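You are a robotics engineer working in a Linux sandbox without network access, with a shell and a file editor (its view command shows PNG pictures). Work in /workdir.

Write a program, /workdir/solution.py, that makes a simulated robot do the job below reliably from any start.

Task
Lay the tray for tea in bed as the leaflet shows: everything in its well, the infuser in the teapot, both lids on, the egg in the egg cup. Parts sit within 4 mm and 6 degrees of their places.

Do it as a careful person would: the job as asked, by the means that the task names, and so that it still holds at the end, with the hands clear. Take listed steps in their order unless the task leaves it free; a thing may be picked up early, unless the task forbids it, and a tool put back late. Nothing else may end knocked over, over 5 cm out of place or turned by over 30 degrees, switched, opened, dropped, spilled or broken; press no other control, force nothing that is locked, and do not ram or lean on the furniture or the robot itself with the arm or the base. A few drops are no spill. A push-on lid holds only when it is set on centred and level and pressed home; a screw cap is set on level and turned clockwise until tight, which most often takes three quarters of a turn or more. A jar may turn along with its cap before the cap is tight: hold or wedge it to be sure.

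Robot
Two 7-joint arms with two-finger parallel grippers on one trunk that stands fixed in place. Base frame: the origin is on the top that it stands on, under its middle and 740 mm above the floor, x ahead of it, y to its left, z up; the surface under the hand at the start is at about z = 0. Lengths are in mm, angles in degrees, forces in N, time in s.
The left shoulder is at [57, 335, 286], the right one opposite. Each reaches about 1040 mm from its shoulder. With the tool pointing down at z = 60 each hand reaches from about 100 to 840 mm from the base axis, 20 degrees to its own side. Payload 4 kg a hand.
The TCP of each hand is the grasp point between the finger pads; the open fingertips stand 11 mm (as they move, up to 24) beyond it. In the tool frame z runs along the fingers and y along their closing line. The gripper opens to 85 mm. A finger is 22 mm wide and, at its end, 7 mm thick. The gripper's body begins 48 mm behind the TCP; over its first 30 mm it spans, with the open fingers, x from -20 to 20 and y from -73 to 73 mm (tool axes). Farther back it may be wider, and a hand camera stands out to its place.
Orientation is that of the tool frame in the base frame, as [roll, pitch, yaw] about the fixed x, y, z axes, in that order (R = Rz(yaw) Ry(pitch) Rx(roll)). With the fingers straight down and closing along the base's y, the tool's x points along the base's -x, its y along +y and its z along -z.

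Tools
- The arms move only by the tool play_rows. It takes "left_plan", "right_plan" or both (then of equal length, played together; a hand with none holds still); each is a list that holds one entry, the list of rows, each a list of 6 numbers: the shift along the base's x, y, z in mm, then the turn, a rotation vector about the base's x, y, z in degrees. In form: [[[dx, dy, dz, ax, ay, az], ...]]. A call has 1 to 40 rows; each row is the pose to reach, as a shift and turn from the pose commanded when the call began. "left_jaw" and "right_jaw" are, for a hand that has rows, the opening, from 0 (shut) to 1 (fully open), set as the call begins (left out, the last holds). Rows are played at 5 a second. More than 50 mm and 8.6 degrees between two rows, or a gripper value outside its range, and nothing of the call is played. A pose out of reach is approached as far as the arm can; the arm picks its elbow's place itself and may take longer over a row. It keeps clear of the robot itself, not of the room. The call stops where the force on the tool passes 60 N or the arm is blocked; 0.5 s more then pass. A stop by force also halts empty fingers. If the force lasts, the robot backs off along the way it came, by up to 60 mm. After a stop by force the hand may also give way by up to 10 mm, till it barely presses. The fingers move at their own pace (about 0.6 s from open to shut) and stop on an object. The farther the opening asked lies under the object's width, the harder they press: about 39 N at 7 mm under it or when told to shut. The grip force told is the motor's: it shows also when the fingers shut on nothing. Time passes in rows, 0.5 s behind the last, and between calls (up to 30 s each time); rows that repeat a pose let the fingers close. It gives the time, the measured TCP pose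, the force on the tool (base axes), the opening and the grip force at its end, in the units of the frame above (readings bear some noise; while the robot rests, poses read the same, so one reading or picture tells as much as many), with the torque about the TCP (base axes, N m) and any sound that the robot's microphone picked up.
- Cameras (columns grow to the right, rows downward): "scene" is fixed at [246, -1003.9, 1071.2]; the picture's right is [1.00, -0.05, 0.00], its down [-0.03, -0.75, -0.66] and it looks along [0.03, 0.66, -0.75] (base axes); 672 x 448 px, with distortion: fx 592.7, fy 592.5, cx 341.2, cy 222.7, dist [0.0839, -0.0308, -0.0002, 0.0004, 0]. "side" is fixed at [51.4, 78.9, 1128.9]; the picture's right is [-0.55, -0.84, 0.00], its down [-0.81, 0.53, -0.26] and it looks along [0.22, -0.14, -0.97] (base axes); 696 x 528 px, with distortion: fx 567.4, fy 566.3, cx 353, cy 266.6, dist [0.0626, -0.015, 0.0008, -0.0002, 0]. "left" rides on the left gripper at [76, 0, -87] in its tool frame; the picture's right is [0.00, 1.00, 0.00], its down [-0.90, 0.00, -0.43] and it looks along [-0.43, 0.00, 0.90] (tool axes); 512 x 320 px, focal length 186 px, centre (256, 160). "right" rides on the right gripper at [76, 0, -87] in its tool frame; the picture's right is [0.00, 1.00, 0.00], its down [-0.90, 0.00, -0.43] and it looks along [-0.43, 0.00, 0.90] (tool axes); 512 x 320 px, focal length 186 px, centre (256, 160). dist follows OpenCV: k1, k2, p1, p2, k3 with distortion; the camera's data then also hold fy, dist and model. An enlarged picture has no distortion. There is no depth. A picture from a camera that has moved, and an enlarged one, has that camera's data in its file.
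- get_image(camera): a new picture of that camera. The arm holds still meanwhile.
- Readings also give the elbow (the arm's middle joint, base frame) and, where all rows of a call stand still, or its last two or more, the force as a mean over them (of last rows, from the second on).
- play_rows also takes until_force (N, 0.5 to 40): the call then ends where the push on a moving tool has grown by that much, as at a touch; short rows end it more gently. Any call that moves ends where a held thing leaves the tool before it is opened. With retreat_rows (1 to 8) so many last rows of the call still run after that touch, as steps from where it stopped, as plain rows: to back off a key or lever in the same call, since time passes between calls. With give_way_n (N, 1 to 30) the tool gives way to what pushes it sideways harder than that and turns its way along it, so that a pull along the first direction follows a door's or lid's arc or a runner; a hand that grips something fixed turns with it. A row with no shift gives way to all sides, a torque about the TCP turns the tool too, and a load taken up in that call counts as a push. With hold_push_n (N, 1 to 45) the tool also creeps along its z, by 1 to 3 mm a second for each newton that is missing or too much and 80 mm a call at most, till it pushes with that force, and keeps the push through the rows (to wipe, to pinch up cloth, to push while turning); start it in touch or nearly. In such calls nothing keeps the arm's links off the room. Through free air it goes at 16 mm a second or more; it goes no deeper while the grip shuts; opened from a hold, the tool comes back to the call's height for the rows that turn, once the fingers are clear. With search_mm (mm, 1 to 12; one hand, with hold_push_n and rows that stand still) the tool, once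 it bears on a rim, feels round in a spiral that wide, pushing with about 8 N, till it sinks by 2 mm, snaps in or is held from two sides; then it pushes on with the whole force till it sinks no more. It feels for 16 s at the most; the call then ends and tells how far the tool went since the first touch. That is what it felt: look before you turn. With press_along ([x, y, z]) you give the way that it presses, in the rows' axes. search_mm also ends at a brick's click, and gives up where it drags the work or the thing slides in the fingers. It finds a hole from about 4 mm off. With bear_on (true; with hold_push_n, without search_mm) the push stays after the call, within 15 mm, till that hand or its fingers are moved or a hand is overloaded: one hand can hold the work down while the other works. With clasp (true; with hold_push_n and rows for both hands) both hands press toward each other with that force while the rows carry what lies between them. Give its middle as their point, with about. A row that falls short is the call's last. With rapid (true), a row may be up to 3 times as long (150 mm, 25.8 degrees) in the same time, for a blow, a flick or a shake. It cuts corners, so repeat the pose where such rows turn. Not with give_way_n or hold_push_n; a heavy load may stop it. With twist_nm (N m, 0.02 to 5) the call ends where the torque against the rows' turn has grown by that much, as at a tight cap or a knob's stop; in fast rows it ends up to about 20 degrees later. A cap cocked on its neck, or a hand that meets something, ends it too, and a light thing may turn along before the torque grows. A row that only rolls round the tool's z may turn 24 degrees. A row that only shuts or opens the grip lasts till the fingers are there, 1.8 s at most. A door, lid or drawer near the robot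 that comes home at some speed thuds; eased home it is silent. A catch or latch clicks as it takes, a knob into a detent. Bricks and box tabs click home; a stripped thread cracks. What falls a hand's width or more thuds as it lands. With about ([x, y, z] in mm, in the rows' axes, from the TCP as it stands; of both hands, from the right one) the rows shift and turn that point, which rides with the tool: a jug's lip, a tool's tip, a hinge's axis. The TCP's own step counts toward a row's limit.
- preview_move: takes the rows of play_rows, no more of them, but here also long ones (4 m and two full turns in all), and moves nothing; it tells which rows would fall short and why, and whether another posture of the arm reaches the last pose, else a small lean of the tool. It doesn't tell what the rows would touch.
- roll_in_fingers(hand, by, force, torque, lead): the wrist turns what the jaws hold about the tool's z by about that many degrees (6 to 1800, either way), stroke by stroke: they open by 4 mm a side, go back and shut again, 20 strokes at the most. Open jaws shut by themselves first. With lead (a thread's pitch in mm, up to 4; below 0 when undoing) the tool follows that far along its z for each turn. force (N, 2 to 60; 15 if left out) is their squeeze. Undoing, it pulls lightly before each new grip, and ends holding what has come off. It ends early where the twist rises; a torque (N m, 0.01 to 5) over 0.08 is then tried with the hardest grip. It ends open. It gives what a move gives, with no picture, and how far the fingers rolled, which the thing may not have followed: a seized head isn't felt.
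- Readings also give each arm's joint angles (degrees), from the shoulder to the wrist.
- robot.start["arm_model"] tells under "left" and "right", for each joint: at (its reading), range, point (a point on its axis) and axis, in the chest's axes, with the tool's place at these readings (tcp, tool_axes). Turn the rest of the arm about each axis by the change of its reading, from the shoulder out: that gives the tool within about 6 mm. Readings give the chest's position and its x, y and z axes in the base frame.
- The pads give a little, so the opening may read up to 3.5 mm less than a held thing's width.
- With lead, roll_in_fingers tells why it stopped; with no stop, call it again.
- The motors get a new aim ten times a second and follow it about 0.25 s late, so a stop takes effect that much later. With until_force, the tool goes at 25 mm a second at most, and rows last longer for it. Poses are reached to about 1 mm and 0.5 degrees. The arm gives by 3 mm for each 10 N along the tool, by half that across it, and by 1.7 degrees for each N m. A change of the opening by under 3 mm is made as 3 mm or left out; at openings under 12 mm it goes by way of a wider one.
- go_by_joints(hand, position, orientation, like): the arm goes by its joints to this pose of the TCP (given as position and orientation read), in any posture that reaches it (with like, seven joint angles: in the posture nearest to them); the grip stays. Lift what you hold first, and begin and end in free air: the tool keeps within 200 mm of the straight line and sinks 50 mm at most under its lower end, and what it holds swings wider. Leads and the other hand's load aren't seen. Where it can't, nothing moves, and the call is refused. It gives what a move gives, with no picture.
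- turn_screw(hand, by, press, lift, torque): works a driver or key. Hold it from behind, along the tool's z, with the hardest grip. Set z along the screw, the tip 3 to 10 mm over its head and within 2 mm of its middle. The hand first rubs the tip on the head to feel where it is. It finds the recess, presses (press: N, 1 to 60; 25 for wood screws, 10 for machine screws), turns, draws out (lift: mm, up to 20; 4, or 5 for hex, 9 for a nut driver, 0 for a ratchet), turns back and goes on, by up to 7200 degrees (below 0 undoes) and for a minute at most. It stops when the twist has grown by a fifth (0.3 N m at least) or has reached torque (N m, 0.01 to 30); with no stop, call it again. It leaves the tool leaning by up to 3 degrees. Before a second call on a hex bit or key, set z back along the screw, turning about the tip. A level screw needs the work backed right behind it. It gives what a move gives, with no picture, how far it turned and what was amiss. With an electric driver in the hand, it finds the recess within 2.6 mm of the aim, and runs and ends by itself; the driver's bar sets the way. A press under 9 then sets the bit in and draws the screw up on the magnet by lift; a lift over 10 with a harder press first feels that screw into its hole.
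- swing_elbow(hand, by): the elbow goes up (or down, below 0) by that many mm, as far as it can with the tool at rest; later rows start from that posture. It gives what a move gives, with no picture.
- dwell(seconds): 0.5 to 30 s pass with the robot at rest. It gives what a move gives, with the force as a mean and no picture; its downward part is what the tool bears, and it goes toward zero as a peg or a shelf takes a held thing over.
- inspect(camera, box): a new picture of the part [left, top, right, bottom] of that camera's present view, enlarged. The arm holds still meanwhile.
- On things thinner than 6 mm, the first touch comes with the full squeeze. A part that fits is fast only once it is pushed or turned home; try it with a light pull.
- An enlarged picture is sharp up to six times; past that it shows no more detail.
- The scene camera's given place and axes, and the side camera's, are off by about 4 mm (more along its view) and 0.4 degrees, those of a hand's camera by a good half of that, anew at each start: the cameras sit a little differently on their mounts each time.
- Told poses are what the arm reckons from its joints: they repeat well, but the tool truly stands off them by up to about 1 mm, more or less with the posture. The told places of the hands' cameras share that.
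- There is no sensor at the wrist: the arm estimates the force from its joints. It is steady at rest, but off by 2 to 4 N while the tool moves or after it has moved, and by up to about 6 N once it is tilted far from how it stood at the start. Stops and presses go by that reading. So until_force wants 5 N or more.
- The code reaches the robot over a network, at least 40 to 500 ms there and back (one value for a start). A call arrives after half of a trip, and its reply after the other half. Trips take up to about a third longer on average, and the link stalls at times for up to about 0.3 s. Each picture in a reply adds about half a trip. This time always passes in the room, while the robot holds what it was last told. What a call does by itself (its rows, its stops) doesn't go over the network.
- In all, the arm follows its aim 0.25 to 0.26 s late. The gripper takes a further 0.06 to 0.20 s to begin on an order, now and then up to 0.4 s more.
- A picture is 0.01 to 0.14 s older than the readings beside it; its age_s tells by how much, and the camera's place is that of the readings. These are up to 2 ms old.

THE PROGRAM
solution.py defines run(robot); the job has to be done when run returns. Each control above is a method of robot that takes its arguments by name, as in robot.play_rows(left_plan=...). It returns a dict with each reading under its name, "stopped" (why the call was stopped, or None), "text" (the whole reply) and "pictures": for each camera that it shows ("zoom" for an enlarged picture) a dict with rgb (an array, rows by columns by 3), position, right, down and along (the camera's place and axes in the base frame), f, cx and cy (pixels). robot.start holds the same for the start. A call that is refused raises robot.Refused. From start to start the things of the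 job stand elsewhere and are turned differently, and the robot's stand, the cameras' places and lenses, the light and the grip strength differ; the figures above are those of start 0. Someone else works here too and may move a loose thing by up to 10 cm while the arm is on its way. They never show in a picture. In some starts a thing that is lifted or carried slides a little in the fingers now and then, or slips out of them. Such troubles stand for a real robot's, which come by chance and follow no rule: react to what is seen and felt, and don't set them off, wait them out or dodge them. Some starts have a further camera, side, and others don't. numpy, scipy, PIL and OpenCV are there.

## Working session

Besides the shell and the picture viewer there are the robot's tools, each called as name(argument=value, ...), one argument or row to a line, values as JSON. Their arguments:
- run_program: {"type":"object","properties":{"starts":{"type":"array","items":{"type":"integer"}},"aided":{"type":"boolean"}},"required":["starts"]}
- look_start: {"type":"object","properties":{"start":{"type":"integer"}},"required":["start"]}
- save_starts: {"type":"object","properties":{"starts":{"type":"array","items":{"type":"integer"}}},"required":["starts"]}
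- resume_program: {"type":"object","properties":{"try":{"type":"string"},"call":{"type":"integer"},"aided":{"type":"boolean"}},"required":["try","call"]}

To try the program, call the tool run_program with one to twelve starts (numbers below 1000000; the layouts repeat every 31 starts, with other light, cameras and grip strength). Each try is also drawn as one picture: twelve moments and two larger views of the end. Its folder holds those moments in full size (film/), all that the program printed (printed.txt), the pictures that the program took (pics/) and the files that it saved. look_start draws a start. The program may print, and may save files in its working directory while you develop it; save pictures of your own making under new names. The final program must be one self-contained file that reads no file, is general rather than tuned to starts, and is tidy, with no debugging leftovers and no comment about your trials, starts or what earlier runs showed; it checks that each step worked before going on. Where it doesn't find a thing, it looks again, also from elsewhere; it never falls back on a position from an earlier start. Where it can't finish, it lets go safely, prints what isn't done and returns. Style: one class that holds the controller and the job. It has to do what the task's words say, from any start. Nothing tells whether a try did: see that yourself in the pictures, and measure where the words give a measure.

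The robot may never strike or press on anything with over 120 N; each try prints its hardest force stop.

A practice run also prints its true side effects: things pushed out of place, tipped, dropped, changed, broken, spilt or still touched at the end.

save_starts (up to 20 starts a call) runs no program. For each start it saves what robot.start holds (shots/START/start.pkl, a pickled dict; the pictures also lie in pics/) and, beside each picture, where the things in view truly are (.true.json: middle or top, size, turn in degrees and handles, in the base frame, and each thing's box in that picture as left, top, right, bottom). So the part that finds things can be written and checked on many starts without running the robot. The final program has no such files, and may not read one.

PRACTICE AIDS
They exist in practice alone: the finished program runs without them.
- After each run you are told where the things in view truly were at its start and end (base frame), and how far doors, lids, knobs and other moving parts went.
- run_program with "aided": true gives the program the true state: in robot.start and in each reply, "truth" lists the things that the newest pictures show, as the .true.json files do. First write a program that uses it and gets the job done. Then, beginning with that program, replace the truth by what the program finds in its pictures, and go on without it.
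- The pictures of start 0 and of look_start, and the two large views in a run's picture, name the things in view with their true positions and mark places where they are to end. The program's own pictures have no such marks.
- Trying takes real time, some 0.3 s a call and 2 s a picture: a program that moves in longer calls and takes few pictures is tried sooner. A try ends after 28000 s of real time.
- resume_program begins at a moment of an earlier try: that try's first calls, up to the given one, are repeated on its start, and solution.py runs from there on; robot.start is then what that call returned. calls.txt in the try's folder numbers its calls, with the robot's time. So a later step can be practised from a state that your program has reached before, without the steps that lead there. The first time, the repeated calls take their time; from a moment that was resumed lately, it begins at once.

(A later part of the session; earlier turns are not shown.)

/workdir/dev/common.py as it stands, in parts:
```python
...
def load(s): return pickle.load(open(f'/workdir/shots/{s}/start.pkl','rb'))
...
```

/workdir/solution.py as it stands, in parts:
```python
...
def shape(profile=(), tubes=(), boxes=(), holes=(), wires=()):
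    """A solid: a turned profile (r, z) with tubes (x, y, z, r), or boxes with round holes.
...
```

```bash
cd /workdir && sed -n 460,910p src/h_class.py
```

```text
    def well_under(self, name):
        """The middle of the well that a part, or what it sits on, goes in."""
        spec = PARTS[name]
        return to_base(self.things["tray"], spec.seat) if spec.host == "tray" else self.well_under(spec.host)

    def seat(self, name):
        """The pose that a part has in its place: on its host, drawn a little toward the middle of their well."""
        position = to_base(self.things[PARTS[name].host], PARTS[name].seat)
        aside = (self.well_under(name) - position) * (1, 1, 0)
        return standing(position + unit(aside) * min(norm(aside), 0.7), azimuth(self.things["tray"][:, 0]))

    def rim_round(self, name, pose):
        """The height of the egg cup's rim if the part is the egg and sits in it, else None."""
        if name == "egg" and "egg cup" in self.things:
            rim = to_base(self.things["egg cup"], UP * LOOKS["egg cup"].rim[0])
            if norm(to_base(pose, UP * PARTS[name].height) - rim) < 9:
                return rim[2]
        return None

    def sits(self, name, pose):
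        """Whether a part at a pose is on its seat. One that has passed before is given more play."""
        spec = PARTS[name]
        if spec.host not in self.things:
            return False
        seat = self.seat(name)
        miss = middle_of(name, pose) - middle_of(name, seat)
        twist = wrapped(azimuth(pose[:, 0]) - azimuth(seat[:, 0]), spec.period) if spec.period else 0
        aside = max(norm(miss[:2]), norm((middle_of(name, pose) - self.well_under(name))[:2]))
        errors = np.array([aside, abs(miss[2]), tilt(pose), abs(twist)])
        return bool(np.all(errors < (TOLERANCES_AGAIN if name in self.laid else TOLERANCES)))

    def in_place(self, name):
        return name == "tray" or (name in self.laid - self.lost and self.in_place(PARTS[name].host))

    def end_costs(self, pose, grips, width, ignore):
        """What it costs each hand to come down on a part at a pose in each grip, and its wrist's angle there."""
        tools = [pose @ grip for grip in grips.values()]
        rooms = np.min([self.hand_gaps([backed(tool, tool[2, 3] + rise) for tool in tools], width, ignore)
                        for rise in (0, 20, 45)], axis=0)
        costs = {}
        for hand, (key, tool, room) in product(HANDS, zip(grips, tools, rooms)):
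            arm = self.arms[hand]
            if room > 2 and (angles := posture(arm, tool)) is not None:
                slack = leeway(arm, angles)
                reach = norm(tool[:2, 3] - arm.shoulder[:2])
                links = np.vstack(arm_balls(arm, angles))[2:]
                x, y, _, radius = links.T
                bulk = np.vstack([links, placed(tool, hand_balls(85)[-13:])])
                apart = min(gap(bulk, self.resting[other(hand)]).min(),
                            np.min([self.bounds.far - x, self.bounds.left - y] - radius))
                if apart > 8:
                    cost = 70 / room + 100 / apart + 25 / slack.min() + 200 / slack[6] + reach / 60
                    costs[hand, key] = cost, angles[6]
        return costs

    def options(self, name, poses, station, opening):
        """The grips and hands that may take a part from one of these poses to its place, or to a station.

        Each has its cost; one that leaves the part turned wrongly, to be gripped once more, costs most.
        """
        spec, rim, options = PARTS[name], self.rim_round(name, poses[0]), []
        grips = {hold: grip_for(name, poses[0], hold, rim) for hold in holds(name, poses[0], rim)}
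        rooms = {hold: finger_room(name, poses[0], grip, opening) for hold, grip in grips.items()
                 if abs((poses[0] @ grip)[2, 1]) < 0.52 and (poses[0] @ grip)[2, 2] < -0.4}
        from_above = {hold: grips[hold] for hold, room in rooms.items() if room > 1.5}
        if not from_above:
            return []
        if station is None:
            leaving = self.end_costs(self.seat(name), grips, spec.width + RELEASE, [name, *{spec.host} - {"tray"}])
        else:
            leaving = self.end_costs(station, from_above, spec.width + RELEASE, [name])
        for pose in poses:
            taking = self.end_costs(pose, from_above, opening, [name] + [spec.host] * (rim is not None))
            for (hand, hold), (cost, wrist) in taking.items():
                (side, lean, offset), grip = hold, grips[hold]
                cost += 30 / rooms[hold] + 15 * lies(pose) * abs((pose @ grip)[2, 1])
                cost += 12 * sum(norm(step_between(pose @ grip, tried)) < 22 for tried in self.grasps)
                cost += 0.35 * (abs(lean) if station is None else 180 - tilt(pose @ grip))
                cost += 0 if rim is None else 150 * abs(grip[2, 1])
                cost += 0 if spec.mark is None else 0.03 * abs(wrapped(side - spec.mark))
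                for yaw in range(0, 360, 15) if station is None and rim is None else [0]:
                    if end := leaving.get((hand, ((side + yaw) % 360, lean, offset))):
                        wrong = abs(wrapped(yaw, spec.period)) if spec.period else 0
                        total = cost + end[0] + 0.04 * abs(end[1] - wrist) + (150 + wrong if wrong else 0)
                        options.append(Record(cost=total, name=name, hand=hand, hold=hold, grip=grip, yaw=yaw,
                                              home=pose, rim=rim, station=station, opening=opening))
        return options

    def plans(self, name, poses, station=None):
        """Those options that work out in thought, the cheapest first."""
        spec, tried = PARTS[name], []
        options = self.options(name, poses, station, spec.opening)
        if len(poses) == 1 and (not options or lies(poses[0])):
            options += self.options(name, poses, station, int(spec.width) + 10)
        for plan in sorted(options, key=lambda option: option.cost):
            likes = [each for each in tried if each.hand == plan.hand and each.home is plan.home
                     and abs(wrapped(each.yaw - plan.yaw)) < 40
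                     and norm(turn_vector(each.grip @ inverse(plan.grip))) < 25]
            if len(likes) < 2 - (len(poses) > 1) and len(tried) < 80 - 50 * (len(poses) > 1):
                tried.append(plan)
                if self.feasible(plan):
                    yield plan

    def detours(self, name):
        """Plans that set a part down on a free, flat spot: best one from which it can go straight to its place."""
        pose, middle, sites = self.things[name], middle_of(name, self.things[name]), []
        spots = [to_base(self.things["tray"], PARTS["cup"].seat)] * (name == "egg") + self.cleared
        for spot in sorted(spots, key=lambda spot: norm(spot - middle) + 4 * max(330 - spot[0], 0))[:5]:
            stations = [on_level(name, nudged(pose, np.r_[spot - middle, 0, 0, yaw], middle), spot[2])
                        for yaw in sorted(range(-180, 180, 30), key=abs)]
            stations = [station for station in stations if self.load_gap(name, [shifted(station, UP * 16)]) > 9
                        and all(norm(step_between(station, used)) > 25 for used in self.stations)]
            for onward in islice(self.plans(name, stations), 3) if stations else ():
                yield from self.plans(name, [pose], onward.home)
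            sites += stations[:7]
        for station in sites:
            yield from self.plans(name, [pose], station)

    def goal(self, plan):
        if plan.station is not None:
            return plan.station
        if plan.rim is not None:
            return standing(self.seat(plan.name)[:3, 3], azimuth(plan.home[:, 0]))
        return self.seat(plan.name) @ standing((0, 0, 0), plan.yaw)

    def feasible(self, plan, care=1.0):
        """Plays a plan through in thought. Care scales the margins that it has to keep."""
        spec, arm, tool = PARTS[plan.name], self.arms[plan.hand], plan.home @ plan.grip
        angles = posture(arm, hovering(tool)) if care == 1 else self.angles(plan.hand)
        track = angles is not None and follow(arm, angles, straight(hovering(tool), tool, 15), care)
        ignore = [plan.name] + [spec.host] * (plan.rim is not None)
        return bool(track and self.track_gap(plan.hand, track, plan.opening, ignore) > 1.9 * care
                    and self.carry_path(plan, track[-1], self.goal(plan), care))

    def byways(self, load, goal):
        """The corners of a few short ways for the held part that lead round the other parts and not over them."""
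        name = load.name
        start, end = (middle_of(name, pose)[:2] for pose in (self.things[name], goal))
        cells = np.stack(np.meshgrid(np.arange(0, 750, 10), np.arange(-800, 700, 10), indexing="ij"), axis=-1)
        spots = np.pad(cells.reshape(-1, 2), ((0, 0), (0, 2)))
        parts = np.vstack([placed(pose, SHAPES[each].skin[::2]) for each, pose in self.things.items()
                           if each in PARTS and each != name]) * (1, 1, 0, 1)
        room = gap(spots, parts) - SHAPES[name].high[0]
        cramped = self.room_gap(spots + (0, 0, 200, 105)) < 0
        cramped |= norm(spots[:, :2] - self.arms[load.hand].shoulder[:2]) < 245
        tolls = (1 + 8 * np.clip(1 - room / 25, 0, 1) + 20 * cramped).reshape(cells.shape[:2])
        points = np.vstack([start, end, cells[12:60:3, ::4].reshape(-1, 2)])
        points = points[np.abs(points[:, 1] - (start[1] + end[1]) / 2) < abs(start[1] - end[1]) / 2 + 100]
        legs = points - points[:, None]
        passed = points[:, None, None] + legs[:, :, None] * np.linspace(0.03, 0.97, 16)[:, None]
        costs = norm(legs) * sample(np.float32(tolls), (passed - cells[0, 0])[..., ::-1] / 10).mean(axis=2)
        totals, ways = costs[0][:, None] + costs + costs[1], []
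        for pair in np.transpose(np.unravel_index(np.argsort(totals, axis=None)[:1500], totals.shape)):
            if totals[tuple(pair)] < 0.9 * costs[0, 1] and all(norm(points[pair] - way).max() > 45 for way in ways):
                ways.append(points[pair])
        return ways[:8]

    def carry_path(self, load, angles, goal, care, ways=None):
        """A low, clear way for the tool with a part in it, from these joint angles to over a goal; or None.

        It leads past the corners of one of the ways, if any are given, or else nearly straight.
        """
        name, spec, arm = load.name, PARTS[load.name], self.arms[load.hand]
        start, end, to_part = forward(arm, angles)[2], goal @ load.grip, inverse(load.grip)
        feet = [foot(name, tool @ to_part) for tool in (start, end)]
        first, last = (middle_of(name, tool @ to_part)[:2] for tool in (start, end))
        if len(SHAPES[name].balls) and self.room_gap(placed(goal, SHAPES[name].balls), [name]).min() < 3 * care - 3:
            return None
        if ways is None:
            choices = product((16, 2 + 5 * care), CARRY_HEIGHTS, [[(first + last) / 2 + (x, 0)] for x in (0, -80, 80)])
        else:
            choices = product([10], CARRY_HEIGHTS[:2], ways)
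        for (margin, height, corners), long_way in product(choices, (False, True)):
            up = shifted(start, UP * max(height - feet[0], 18))
            over = shifted(end, UP * max(height - feet[1], spec.sink + 22))
            corners = np.pad([first, *corners, last], ((0, 0), (0, 1)))
            length = norm(np.diff(corners, axis=0)).sum()
            line = straight(up, over, 36 * norm(over[:3, 3] - up[:3, 3]) / max(length, 1) + 0.01, long_way)
            across = [shifted(tool, (point - middle_of(name, tool @ to_part)) * (1, 1, 0))
                      for tool, point in zip(line, spaced(corners, max(length, 1e-6) / len(line))[1:])]
            across = [pose for pair in zip([up] + across, across) for pose in straight(*pair, 45)]
            between = [pose for pair in zip([up] + across, across) for pose in straight(*pair, 20)]
            if self.load_gap(name, [tool @ to_part for tool in [up] + between]) < margin:
                continue
            lift = straight(start, up, 20)
            track = follow(arm, angles, lift + between + straight(over, end, 15), care)
            if track is None:
                continue
            carrying, lowering = track[len(lift) - 1:len(lift + between)], track[len(lift + between):]
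            if self.track_gap(load.hand, carrying, int(spec.width), [name]) > 0.7 * margin and self.track_gap(
                    load.hand, lowering, int(spec.width + RELEASE), [name, *{spec.host} - {"tray"}]) > 4 * care - 2:
                return lift + across
        return None

    # -- handling

    def hover(self, plan, tight):
        """Brings the open hand over a plan's grasp; returns False if there is no clear way."""
        hand, hover = plan.hand, hovering(plan.home @ plan.grip)
        if abs(self.width(hand) - plan.opening) > 3:
            self.set_jaw(hand, plan.opening)
        if not self.travel(hand, hover, tight):
            return False
        wanted = posture(self.arms[hand], hover)
        if not self.feasible(plan, 0.9) and self.clear_swing(hand, self.angles(hand), wanted, 6):
            self.swing_to(hand, hover, wanted)
        return True

    def approach(self, name):
        """Brings a hand over a part, in a way that lets it reach its place; returns that plan, or None."""
        cramped = []
        for plan in islice(chain(self.plans(name, [self.things[name]]), self.detours(name)), 12):
            if self.hover(plan, False):
                return plan
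            cramped.append(plan)
        return next((plan for plan in cramped if self.hover(plan, True)), None)

    def aim(self, plan):
        """Fits a plan to where its part is now known to be; returns the tool's pose for the grasp."""
        plan.home = self.things[plan.name]
        plan.grip = grip_for(plan.name, plan.home, plan.hold, plan.rim)
        return plan.home @ plan.grip

    def pick(self, plan):
        """Comes down on a part, looking as it goes, and grips it."""
        name, hand, spec = plan.name, plan.hand, PARTS[plan.name]
        planned, wide = plan.home @ plan.grip, self.picture(hand)
        self.watch(wide, name)
        if not self.observe(name, [self.close_up(hand, name)], scope=ANY_TURN):
            self.miss(name)
            self.spot([name], [wide], planned[:3, 3])
            raise RuntimeError("it isn't where it was")
        tool = self.aim(plan)
        change = step_between(planned, tool)
        if norm(change[:3]) > 8 or norm(change[3:]) > 10:
            raise RuntimeError("it stands otherwise than planned")
        self.grasps.append(tool)
        if not self.feasible(plan, 0.6):
            raise RuntimeError("there is less room than planned")
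        self.move(hand, straight(self.tools[hand], backed(tool, self.tools[hand][2, 3])))
        self.play(hand, straight(self.tools[hand], backed(tool, tool[2, 3] + 30), 12), until_force=7)
        for _ in range(3):
            self.confirm(name, [self.close_up(hand, name)], 6)
            tool = self.aim(plan)
            if norm(tool[:3, 3] - self.tools[hand][:3, 3]) < 1.2:
                break
            level = backed(tool, self.tools[hand][2, 3])
            self.play(hand, [*straight(self.tools[hand], level, 4), *straight(level, tool, 4)], until_force=7)
        if norm(tool[:3, 3] - self.tools[hand][:3, 3]) > 3:
            raise RuntimeError("the fingers didn't get round it")
        self.set_jaw(hand, spec.squeeze)
        if not self.gripping(hand, name):
            self.set_jaw(hand, plan.opening)
            self.unsure.add(name)
            raise RuntimeError("the fingers didn't close on it as they should")
        self.load = plan
        self.load.grip = inverse(self.things[name]) @ self.tools[hand]

    def gripping(self, hand, name, play=4):
        spec, width = PARTS[name], self.readings[hand + "_gripper_width"]
        return abs(width - spec.width) < play and width > spec.squeeze + 1.5

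    def carry(self, goal):
        load, angles = self.load, self.angles(self.load.hand)
        path = (self.carry_path(load, angles, goal, 0.8, self.byways(load, goal))
                or self.carry_path(load, angles, goal, 0.8) or self.carry_path(load, angles, goal, 0.25))
        if path is None:
            raise RuntimeError("there is no clear way to carry it")
        self.move(load.hand, path)

    def sight(self):
        """Measures the held part and its seat in the same pictures."""
        name, hand, host = self.load.name, self.load.hand, PARTS[self.load.name].host
        held, seat = middle_of(name, self.things[name]), middle_of(name, self.seat(name))
        radius = SHAPES[name].size + 8 + norm(held - seat) / 4
        views = [self.picture(hand), self.picture(hand, (held + seat) / 2, radius)]
        if not self.observe(name, views[1:]) and self.observe(name, views[1:], 22, 2.5 * np.array(LOOSE)) is False:
            raise RuntimeError("it isn't seen in the fingers")
        tray = fit(SHAPES["tray"], self.things["tray"], views, self.others("tray"), 5, (1.5, 1.5, .4, .05, .05, .3))
        if tray.score > 0.2:
            self.things["tray"] = tray.pose
        elif tray.count > 100:
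            self.lost.add("tray")
            raise RuntimeError("the tray isn't where it was")
        if host != "tray":
            self.confirm(host, views[1:], 5, SNUG)
        return views[0]

    def put(self):
        """Lines the held part up over its seat, and lowers it till it is felt and seen to sit."""
        load = self.load
        name, hand, spec = load.name, load.hand, PARTS[load.name]
        self.watch(self.sight(), name, spec.host)
        for _ in range(4):
            for _ in range(3):
                entry = shifted(self.goal(load) @ load.grip, UP * (spec.sink + 6))
                level = at_height(entry, max(entry[2, 3], self.tools[hand][2, 3]))
                self.move(hand, straight(self.tools[hand], level, 20) + straight(level, entry, 15))
                self.sight()
                if norm(self.things[name][:2, 3] - self.goal(load)[:2, 3]) < 2.5 and tilt(self.things[name]) < 2.5:
                    break
            seated = self.goal(load) @ load.grip
            level = at_height(seated, self.tools[hand][2, 3])
            self.play(hand, straight(self.tools[hand], level, 2) + straight(level, shifted(seated, -2.5 * UP), 2.2),
                      until_force=6)
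            self.observe(name, [self.close_up(hand, name)], 6)
            proud = self.things[name][2, 3] - self.goal(load)[2, 3]
            if proud < min(spec.sink - 4.2, 14) and tilt(self.things[name]) < 4:
                return
            self.move(hand, straight(self.tools[hand], shifted(self.tools[hand], UP * 8), 4))
        raise RuntimeError("it doesn't go into its seat")

    def release(self):
        """Opens the fingers a little, lifts the hand clear and looks at what it has left."""
        load, self.load = self.load, None
        self.unsure.add(load.name)
        if norm((self.things[load.name] - self.goal(load))[:3, 3]) < 15:
            self.things[load.name] = at_height(self.things[load.name], self.goal(load)[2, 3])
        self.set_jaw(load.hand, PARTS[load.name].width + RELEASE)
        self.withdraw(load.hand)
        if self.observe(load.name, [self.close_up(load.hand, load.name)], 14) is False:
            self.lost.add(load.name)
        elif not self.in_place(load.name):
            self.unsure.add(load.name)
        elif (tilt(load.home) < 3 and load.home[2, 3] < 12
              and self.load_gap(load.name, [shifted(load.home, UP * 20)]) > 12):
            self.cleared.append(load.home[:3, 3])

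    def withdraw(self, hand):
        tool = self.tools[hand]
        if tool[2, 3] < 200:
            path = straight(tool, hovering(tool), 15)
            while path and not follow(self.arms[hand], self.angles(hand), path):
                path.pop()
            self.move(hand, path)

    def lower(self):
        """Lowers the held part till it is felt to stand, and lets go."""
        name, hand = self.load.name, self.load.hand
        tool, height = self.tools[hand], foot(name, self.things[name])
        self.play(hand, straight(tool, shifted(tool, -UP * (height + 2)), 4), until_force=6)
        self.release()

    def set_down(self, pose):
        self.carry(pose)
        self.lower()

    def attempt(self, step, *arguments):
        """Takes a step; tells what went wrong, if anything did, and returns whether nothing did."""
        try:
            step(*arguments)
        except Exception as setback:
            print(f"{step.__name__}({', '.join(map(str, arguments))}): {setback}")
            return False
        return True

    def give_back(self, on_the_spot):
        """Sets the held part down where it came from, or where it is."""
        name, hand = self.load.name, self.load.hand
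        self.set_jaw(hand, PARTS[name].squeeze)
        if not self.gripping(hand, name, 0.5 * PARTS[name].width):
            self.lost.add(name)
            self.load = None
        elif on_the_spot:
            self.lower()
        else:
            self.set_down(self.load.home)

    def recover(self):
        """After a setback: leaves the hands empty and clear of the things."""
        for on_the_spot in (False, False, True):
            if self.load:
                self.attempt(self.give_back, on_the_spot)
        for hand in set(HANDS) - self.parked:
            if self.tools[hand][2, 3] < HOVER_HEIGHT - 5:
                self.attempt(self.withdraw, hand)

    def locate(self, name):
        """Makes sure of where a part is."""
        if "tray" in self.lost:
            self.find_tray_again()
        if (name not in self.things or name in self.lost) and not self.search(name):
            self.given_up.add(name)
            raise RuntimeError("it wasn't found")
        if name in self.unsure:
            self.study(name)

    def lay(self, name):
        """Takes a part one step toward its place, unless it proves to be there."""
        self.locate(name)
        if self.in_place(name) or not self.in_place(PARTS[name].host):
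            return
        if (plan := self.approach(name)) is None:
            self.unsure.add(name)
            self.given_up.add(name)
            raise RuntimeError("no grasp takes it to its place")
        self.pick(plan)
        if plan.station is not None:
            self.stations.append(plan.station)
            self.set_down(plan.station)
            return
        self.carry(self.goal(plan))
        self.put()
        self.release()

    def review(self):
        """Looks the tray over from three sides; a part that seems out of place is to be studied."""
        views = self.views_round(self.things["tray"][:3, 3] + UP * 50, 340, 190)
        for name in filter(self.in_place, PARTS):
            others = self.others(name, *self.lost)
            seen = measure(name, self.things[name], views, others, 8, SNUG)
            if name != "infuser" and seen.count >= 28 and not (
                    seen.score > PLAIN and self.sits(name, with_turn(name, seen.pose, views, others, ANY_TURN)[0])):
                self.unsure.add(name)

    def wanting(self):
        """The parts, in the leaflet's order, that are out of place or in doubt and whose seats are ready."""
        return [name for name, spec in PARTS.items() if name not in self.given_up
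                and self.in_place(spec.host) and (name in self.unsure or not self.in_place(name))]

    def lay_all(self):
        """One round: lays every part that wants it, giving a part up after too many steps."""
        steps = []
        while names := self.wanting():
            steps.append(names[0])
            if not self.attempt(self.lay, names[0]):
                self.recover()
            if steps.count(names[0]) == STEPS:
                self.given_up.add(names[0])

    def work(self):
        if self.attempt(self.survey):
            self.lay_all()
            for _ in range(ROUNDS):
                grasps = len(self.grasps)
                self.attempt(self.review)
                self.given_up.clear()
                self.lay_all()
                if len(self.grasps) == grasps:
                    break
        for hand in HANDS:
            self.attempt(self.park, hand)
        missing = [name for name in PARTS if name in self.unsure or not self.in_place(name)]
        print("Not done, or not seen to be: " + ", ".join(missing) if missing else "The tray is laid.")


def run(robot):
    TeaTray(robot).work()
```

```bash
cd /workdir && cp solution.py dev/final_v2.py && python - <<'E'
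import cv2, numpy as np, glob, json
names=['046','047','051','053','056','063','066','068','072','075','077','080']
ims=[]
for n in names:
    im=cv2.imread(f'runs/034_start2002/pics/{n}_zoom.png')
    im=cv2.resize(im,(420,int(420*im.shape[0]/im.shape[1])))
    c=np.zeros((280,420,3),np.uint8); c[:min(280,im.shape[0])]=im[:280]
    cv2.putText(c,n,(5,20),0,0.7,(0,255,255),2)
    ims.append(c)
    j=json.load(open(f'runs/034_start2002/pics/{n}_zoom.json')); print(n,j.get('position'),j.get('along'))
cv2.imwrite('dev/m2002.png',np.vstack([np.hstack(ims[i:i+3]) for i in range(0,12,3)]))
E
sed -n 1,160p src/d_things.py
```

```text
046 [365.9, -195.3, 232.9] [-0.017, -0.5908, -0.8066]
047 [365.9, -195.3, 232.9] [-0.0171, -0.5908, -0.8066]
051 [356.8, -202.1, 207.1] [-0.0167, -0.5947, -0.8039]
053 [346.0, -213.1, 176.9] [-0.0169, -0.5947, -0.8039]
056 [342.9, -213.0, 176.0] [-0.0009, -0.5927, -0.8054]
063 [284.0, -4.1, 412.2] [0.2745, -0.3324, -0.9023]
066 [325.9, 20.3, 412.5] [0.1487, -0.4053, -0.902]
068 [514.0, -136.9, 413.5] [-0.1417, -0.4032, -0.904]
072 [313.5, 462.8, 403.0] [-0.4103, -0.4071, -0.816]
075 [481.3, 200.5, 428.6] [-0.006, 0.2709, -0.9626]
077 [299.7, 170.2, 427.6] [0.0, 0.2713, -0.9624]
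080 [400.5, 210.3, 428.6] [-0.0026, -0.2688, -0.9632]
# ------------------------------------------------------------------ things

WELL_FLOOR, DECK = 6.5, 14.0
WELLS = {"teapot": (-62, 46, 47.5), "milk jug": (68, 66, 27.5), "sugar pot": (135, 62, 30.5),
         "cup": (88, -52, 43.5), "egg cup": (-30, -66, 22.5), "timer": (-115, -66, 17.5)}


def lid(radius):
    return shape([(0, 0), (21.5, 0), (23, 1.5), (23, 7), (radius, 7), (radius, 9.3), (radius - .7, 10), (7, 15),
                  (7, 19.5), (10, 22), (10, 29), (8.5, 31), (0, 31)])


SHAPES = {
    "teapot": shape(
        [(0, 0), (44, 0), (46, 2), (46, 12), (51, 21), (56, 33), (56, 52), (52.6, 62), (35.6, 84), (35.2, 87),
         (33.6, 92), (30, 92), (31, 83), (48, 61), (52, 52), (52, 33), (42, 12), (42, 4), (0, 4)],
        [[(49, 0, 69, 5), (75, 0, 75, 5), (86, 0, 66, 5), (87.5, 0, 47, 4.7), (82, 0, 38, 4.5), (57, 0, 30.5, 4.5)],
         [(-55, 0, 37, 10.3), (-71, 0, 46, 8.6), (-74.6, 0, 54, 8), (-79, 0, 74, 6.4), (-89.5, 0, 85.5, 5.5)]]),
    "infuser": shape([(0, 0), (24, 0), (27.4, 3.2), (27.4, 52), (34, 52), (34, 55), (25.4, 55), (25.4, 2), (0, 2)]),
    "teapot lid": lid(34),
    "sugar pot": shape([(0, 0), (27.5, 0), (29, 2), (29, 50), (25.5, 50), (25.5, 4), (0, 4)]),
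    "milk jug": shape(
        [(0, 0), (25, 0), (26, 1), (26, 34), (22, 55.5), (24, 67), (22.7, 68), (21.3, 67), (19.5, 55), (23, 34),
         (23, 4), (0, 4)],
        [[(0, y, z, 3.2) for y, z in ((22, 56), (39, 56.5), (44, 51.5), (44, 32), (40, 26), (26, 21))],
         [(0, -22, 59, 2), (0, -26.5, 64.5, 4)]]),
    "sugar lid": lid(29),
    "timer": shape([(0, 0), (15, 0), (16, 1), (16, 8), (1, 8), (1, 70), (16, 70), (16, 77), (15, 78), (0, 78)],
                   [[(*12.8 * heading(post)[:2], z, 2.1) for z in (9, 69)] for post in (0, 120, 240)]),
    "egg cup": shape([(0, 0), (19, 0), (21, 2), (21, 8.8), (13, 11.3), (12.6, 16.4), (23, 28), (25.4, 45), (22.6, 45),
                      (20.5, 30), (12, 22.5), (0, 20)]),
    "egg": shape([(21.2 * np.sin(a) * (1 + .1 * np.cos(a)), 28.5 - 28.5 * np.cos(a))
                  for a in np.linspace(0, np.pi, 19)]),
    "cup": shape(
        [(0, 0), (40, 0), (42, 2), (42, 68), (38.4, 68), (38.4, 5), (0, 5)],
        [[(0, 42, 56, 4), (0, 60, 56, 4), (0, 65.7, 51, 4), (0, 65.7, 27, 4), (0, 60.5, 20, 3.6), (0, 42, 16, 3.6)]]),
    "egg ring": shape([(0, 0), (20, 0), (20, 13), (19, 14), (16, 14), (16, .5), (0, .5)]),
    "tray": shape(
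        boxes=[box((-180, -120, 0), (180, 120, DECK)), box((-180, -120, 0), (-172, 120, 36)),
               box((172, -120, 0), (180, 120, 36)), box((-180, -120, 0), (180, -112, 30)),
               box((-180, 112, 0), (180, 120, 30))],
        holes=[(x, y, WELL_FLOOR, r) for x, y, r in WELLS.values()],
        wires=[circle(x, y, z, r) for x, y, r in WELLS.values() for z in (WELL_FLOOR, DECK)]
        + [[(-165, y, 30), (165, y, 30)] for y in (-120, -112, 112, 120)]
        + [[(x, -110, 36), (x, 110, 36)] for x in (-180, -172, 172, 180)]),
    "leaflet": shape(
        boxes=[box((-210, 0, 0), (210, 5, 301), frame((0, -97, 5), turn(X * -30.7))),
               box((-210, -96, 0), (210, 97, 5)), box((-200, 30, 0), (200, 97, 205))],
        wires=[[(-210, -97, 5), (210, -97, 5)], [(-210, 57, 264), (210, 57, 264)],
               [(-210, -97, 5), (-210, 57, 264)], [(210, -97, 5), (210, 57, 264)]]),
}


def tea_part(host, seat, sink, hold, colour, rim, period=0, mark=None, leans=30, offset=0, slant=0, squeeze=0):
    """What the job needs to know of a part.

    host, seat: what it goes on or in, and its place in that thing's frame.
    sink: how deep it goes into its seat.
    hold: the height of the grasp on it, its width there, how far the fingertips
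        reach past that point, and the opening that the fingers come with.
    colour: its chroma (see there), and the spread of that.
    rim: the height and radius of its plainest round edge.
    period: the turn after which it looks the same again; 0 if it is round.
    mark: the side from which its turn shows best.
    leans: how far the fingers may lean from its axis.
    offset, slant: if it is pinched by its wall, how far from its axis that
        is, and by how much the wall flares out below.
    squeeze: the opening to ask for when holding it.
    """
    return Record(host=host, seat=np.array(seat, float), sink=sink, height=hold[0], width=hold[1], depth=hold[2],
                  opening=hold[3], colour=np.array(colour), rim=rim, period=period, mark=mark, leans=leans,
                  offset=offset, slant=slant, squeeze=squeeze)


def well(name):
    return "tray", (*WELLS[name][:2], 6), DECK - 6


WHITE = (-.18, .44, 0), (.06, .10, .7)
PARTS = {  # in the leaflet's order
    "teapot": tea_part(*well("teapot"), (83, 7.4, 15, 22), ((-.49, .29, -.9), (.10, .15, .7)), (92, 32), 360,
                       leans=0, offset=34.8, slant=27),
    "infuser": tea_part("teapot", (0, 0, 40), 52, (53.5, 67, 3.2, 85), ((-.20, .50, -.2), (.08, .13, 1)), (55, 34)),
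    "teapot lid": tea_part("infuser", (0, 0, 48), 7, (26, 20, 6, 44), ((-.38, .38, .1), (.07, .10, .5)), (10, 34)),
    "sugar pot": tea_part(*well("sugar pot"), (41, 57, 10, 80), WHITE, (50, 27.5), 360, mark=-90, leans=40),
    "milk jug": tea_part(*well("milk jug"), (65, 47.5, 9, 72), WHITE, (68, 22.5), 360, mark=90),
    "sugar lid": tea_part("sugar pot", (0, 0, 43), 7, (26, 20, 6, 44), WHITE, (10, 29)),
    "timer": tea_part(*well("timer"), (74, 31.5, 8, 56), ((.60, .39, -.9), (.22, .15, .6)), (78, 16), 120),
    "egg cup": tea_part(*well("egg cup"), (41, 51, 9, 74), ((-.55, .87, -1.1), (.18, .15, .7)), (45, 24), leans=40),
    "egg": tea_part("egg cup", (0, 0, 20), 25, (26, 41, 6.5, 62), ((.13, .09, -.3), (.08, .08, .3)), (27, 21.5),
                    leans=40, squeeze=35),
    "cup": tea_part(*well("cup"), (57, 6, 11, 30), ((.13, -.74, -.6), (.12, .35, .6)), (68, 40.5), 360, mark=90,
                    offset=40.2),
}
LOOKS = {**PARTS, "egg ring": Record(colour=np.array(WHITE), rim=(14, 18), period=0)}
SAND = np.array([(.45, .63, -1), (.25, .07, 1)])
TABLE_SIZE, TABLE_COLOUR = np.array([800, 1200]), np.array([(.08, .27, -.9), (.09, .13, .6)])


def middle_of(name, pose):
    return to_base(pose, SHAPES[name].middle)


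def lies(pose):
    return tilt(pose) > 50


def holds(name, pose, rim):
    """The ways to hold a part as it stands or lies, each as (side, lean, offset)."""
    spec = PARTS[name]
    leans = range(-spec.leans, spec.leans + 1, 10) if rim is None else [0]
    if lies(pose):
        leans = [sign * lean for sign in (-1, 1) for lean in (35, 45, 55, 65, 75, 90, 105)]
    return list(product(range(0, 360, 15), leans, {spec.offset, -spec.offset}))


def grip_for(name, pose, hold, rim):
    """The tool's pose, in a part's frame, for one of its holds.

    If a rim at some height surrounds the part, the fingers stand upright and end just above it.
    """
    spec, (side, lean, offset) = PARTS[name], hold
    if rim is not None and not lies(pose):
        tool = frame(to_base(pose, UP * spec.height), tool_rotation(side))
        return inverse(pose) @ at_height(tool, rim + 0.8 + fingertip(spec.width))
    rotation = tool_rotation(side + lies(pose) * azimuth(pose[2, :3]), lean)
    return (frame(UP * spec.height, rotation) @ frame(Y * offset, turn(X * -spec.slant * np.sign(offset)))
            @ frame(UP * (spec.depth - fingertip(spec.width))))


def foot(name, pose):
    """The height of a part's lowest point."""
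    balls = placed(pose, SHAPES[name].skin)
    return np.min(balls[:, 2] - balls[:, 3])


def on_level(name, pose, z):
    return shifted(pose, UP * (z - foot(name, pose)))


def support(name, pose, others):
    """The height at which a part's foot, lowered from above, comes to rest on the others."""
    levels, pose = np.arange(4, 125, 3), on_level(name, pose, 0)
    skin, middle = placed(pose, SHAPES[name].skin), middle_of(name, pose)
    skin[:, :2] += 0.12 * (middle[:2] - skin[:, :2])
    balls = (skin + np.outer(levels, (0, 0, 1, 0))[:, None]).reshape(-1, 4)
    depth = np.min([distance(solid, at, balls) for solid, at in others], axis=0).reshape(len(levels), -1).min(axis=1)
    return max(levels[depth < 0] + 1, default=4)


def finger_room(name, pose, grip, opening):
    """How well the open hand keeps off a part and what it stands on, and the shut one off its handle and spout."""
    spec, solid = PARTS[name], SHAPES[name]
    balls = placed(grip, hand_balls(opening))
    lowest = np.min(to_base(pose, balls[:, :3])[:, 2] - balls[:, 3]) - foot(name, pose)
    room = min(distance(solid, np.eye(4), balls).min(), lowest / 2 - 1)
    if spec.period == 360 and len(solid.balls):
        room = min(room, gap(placed(grip, hand_balls(spec.width)), solid.balls).min() + 3 * lies(pose))
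    return room
```

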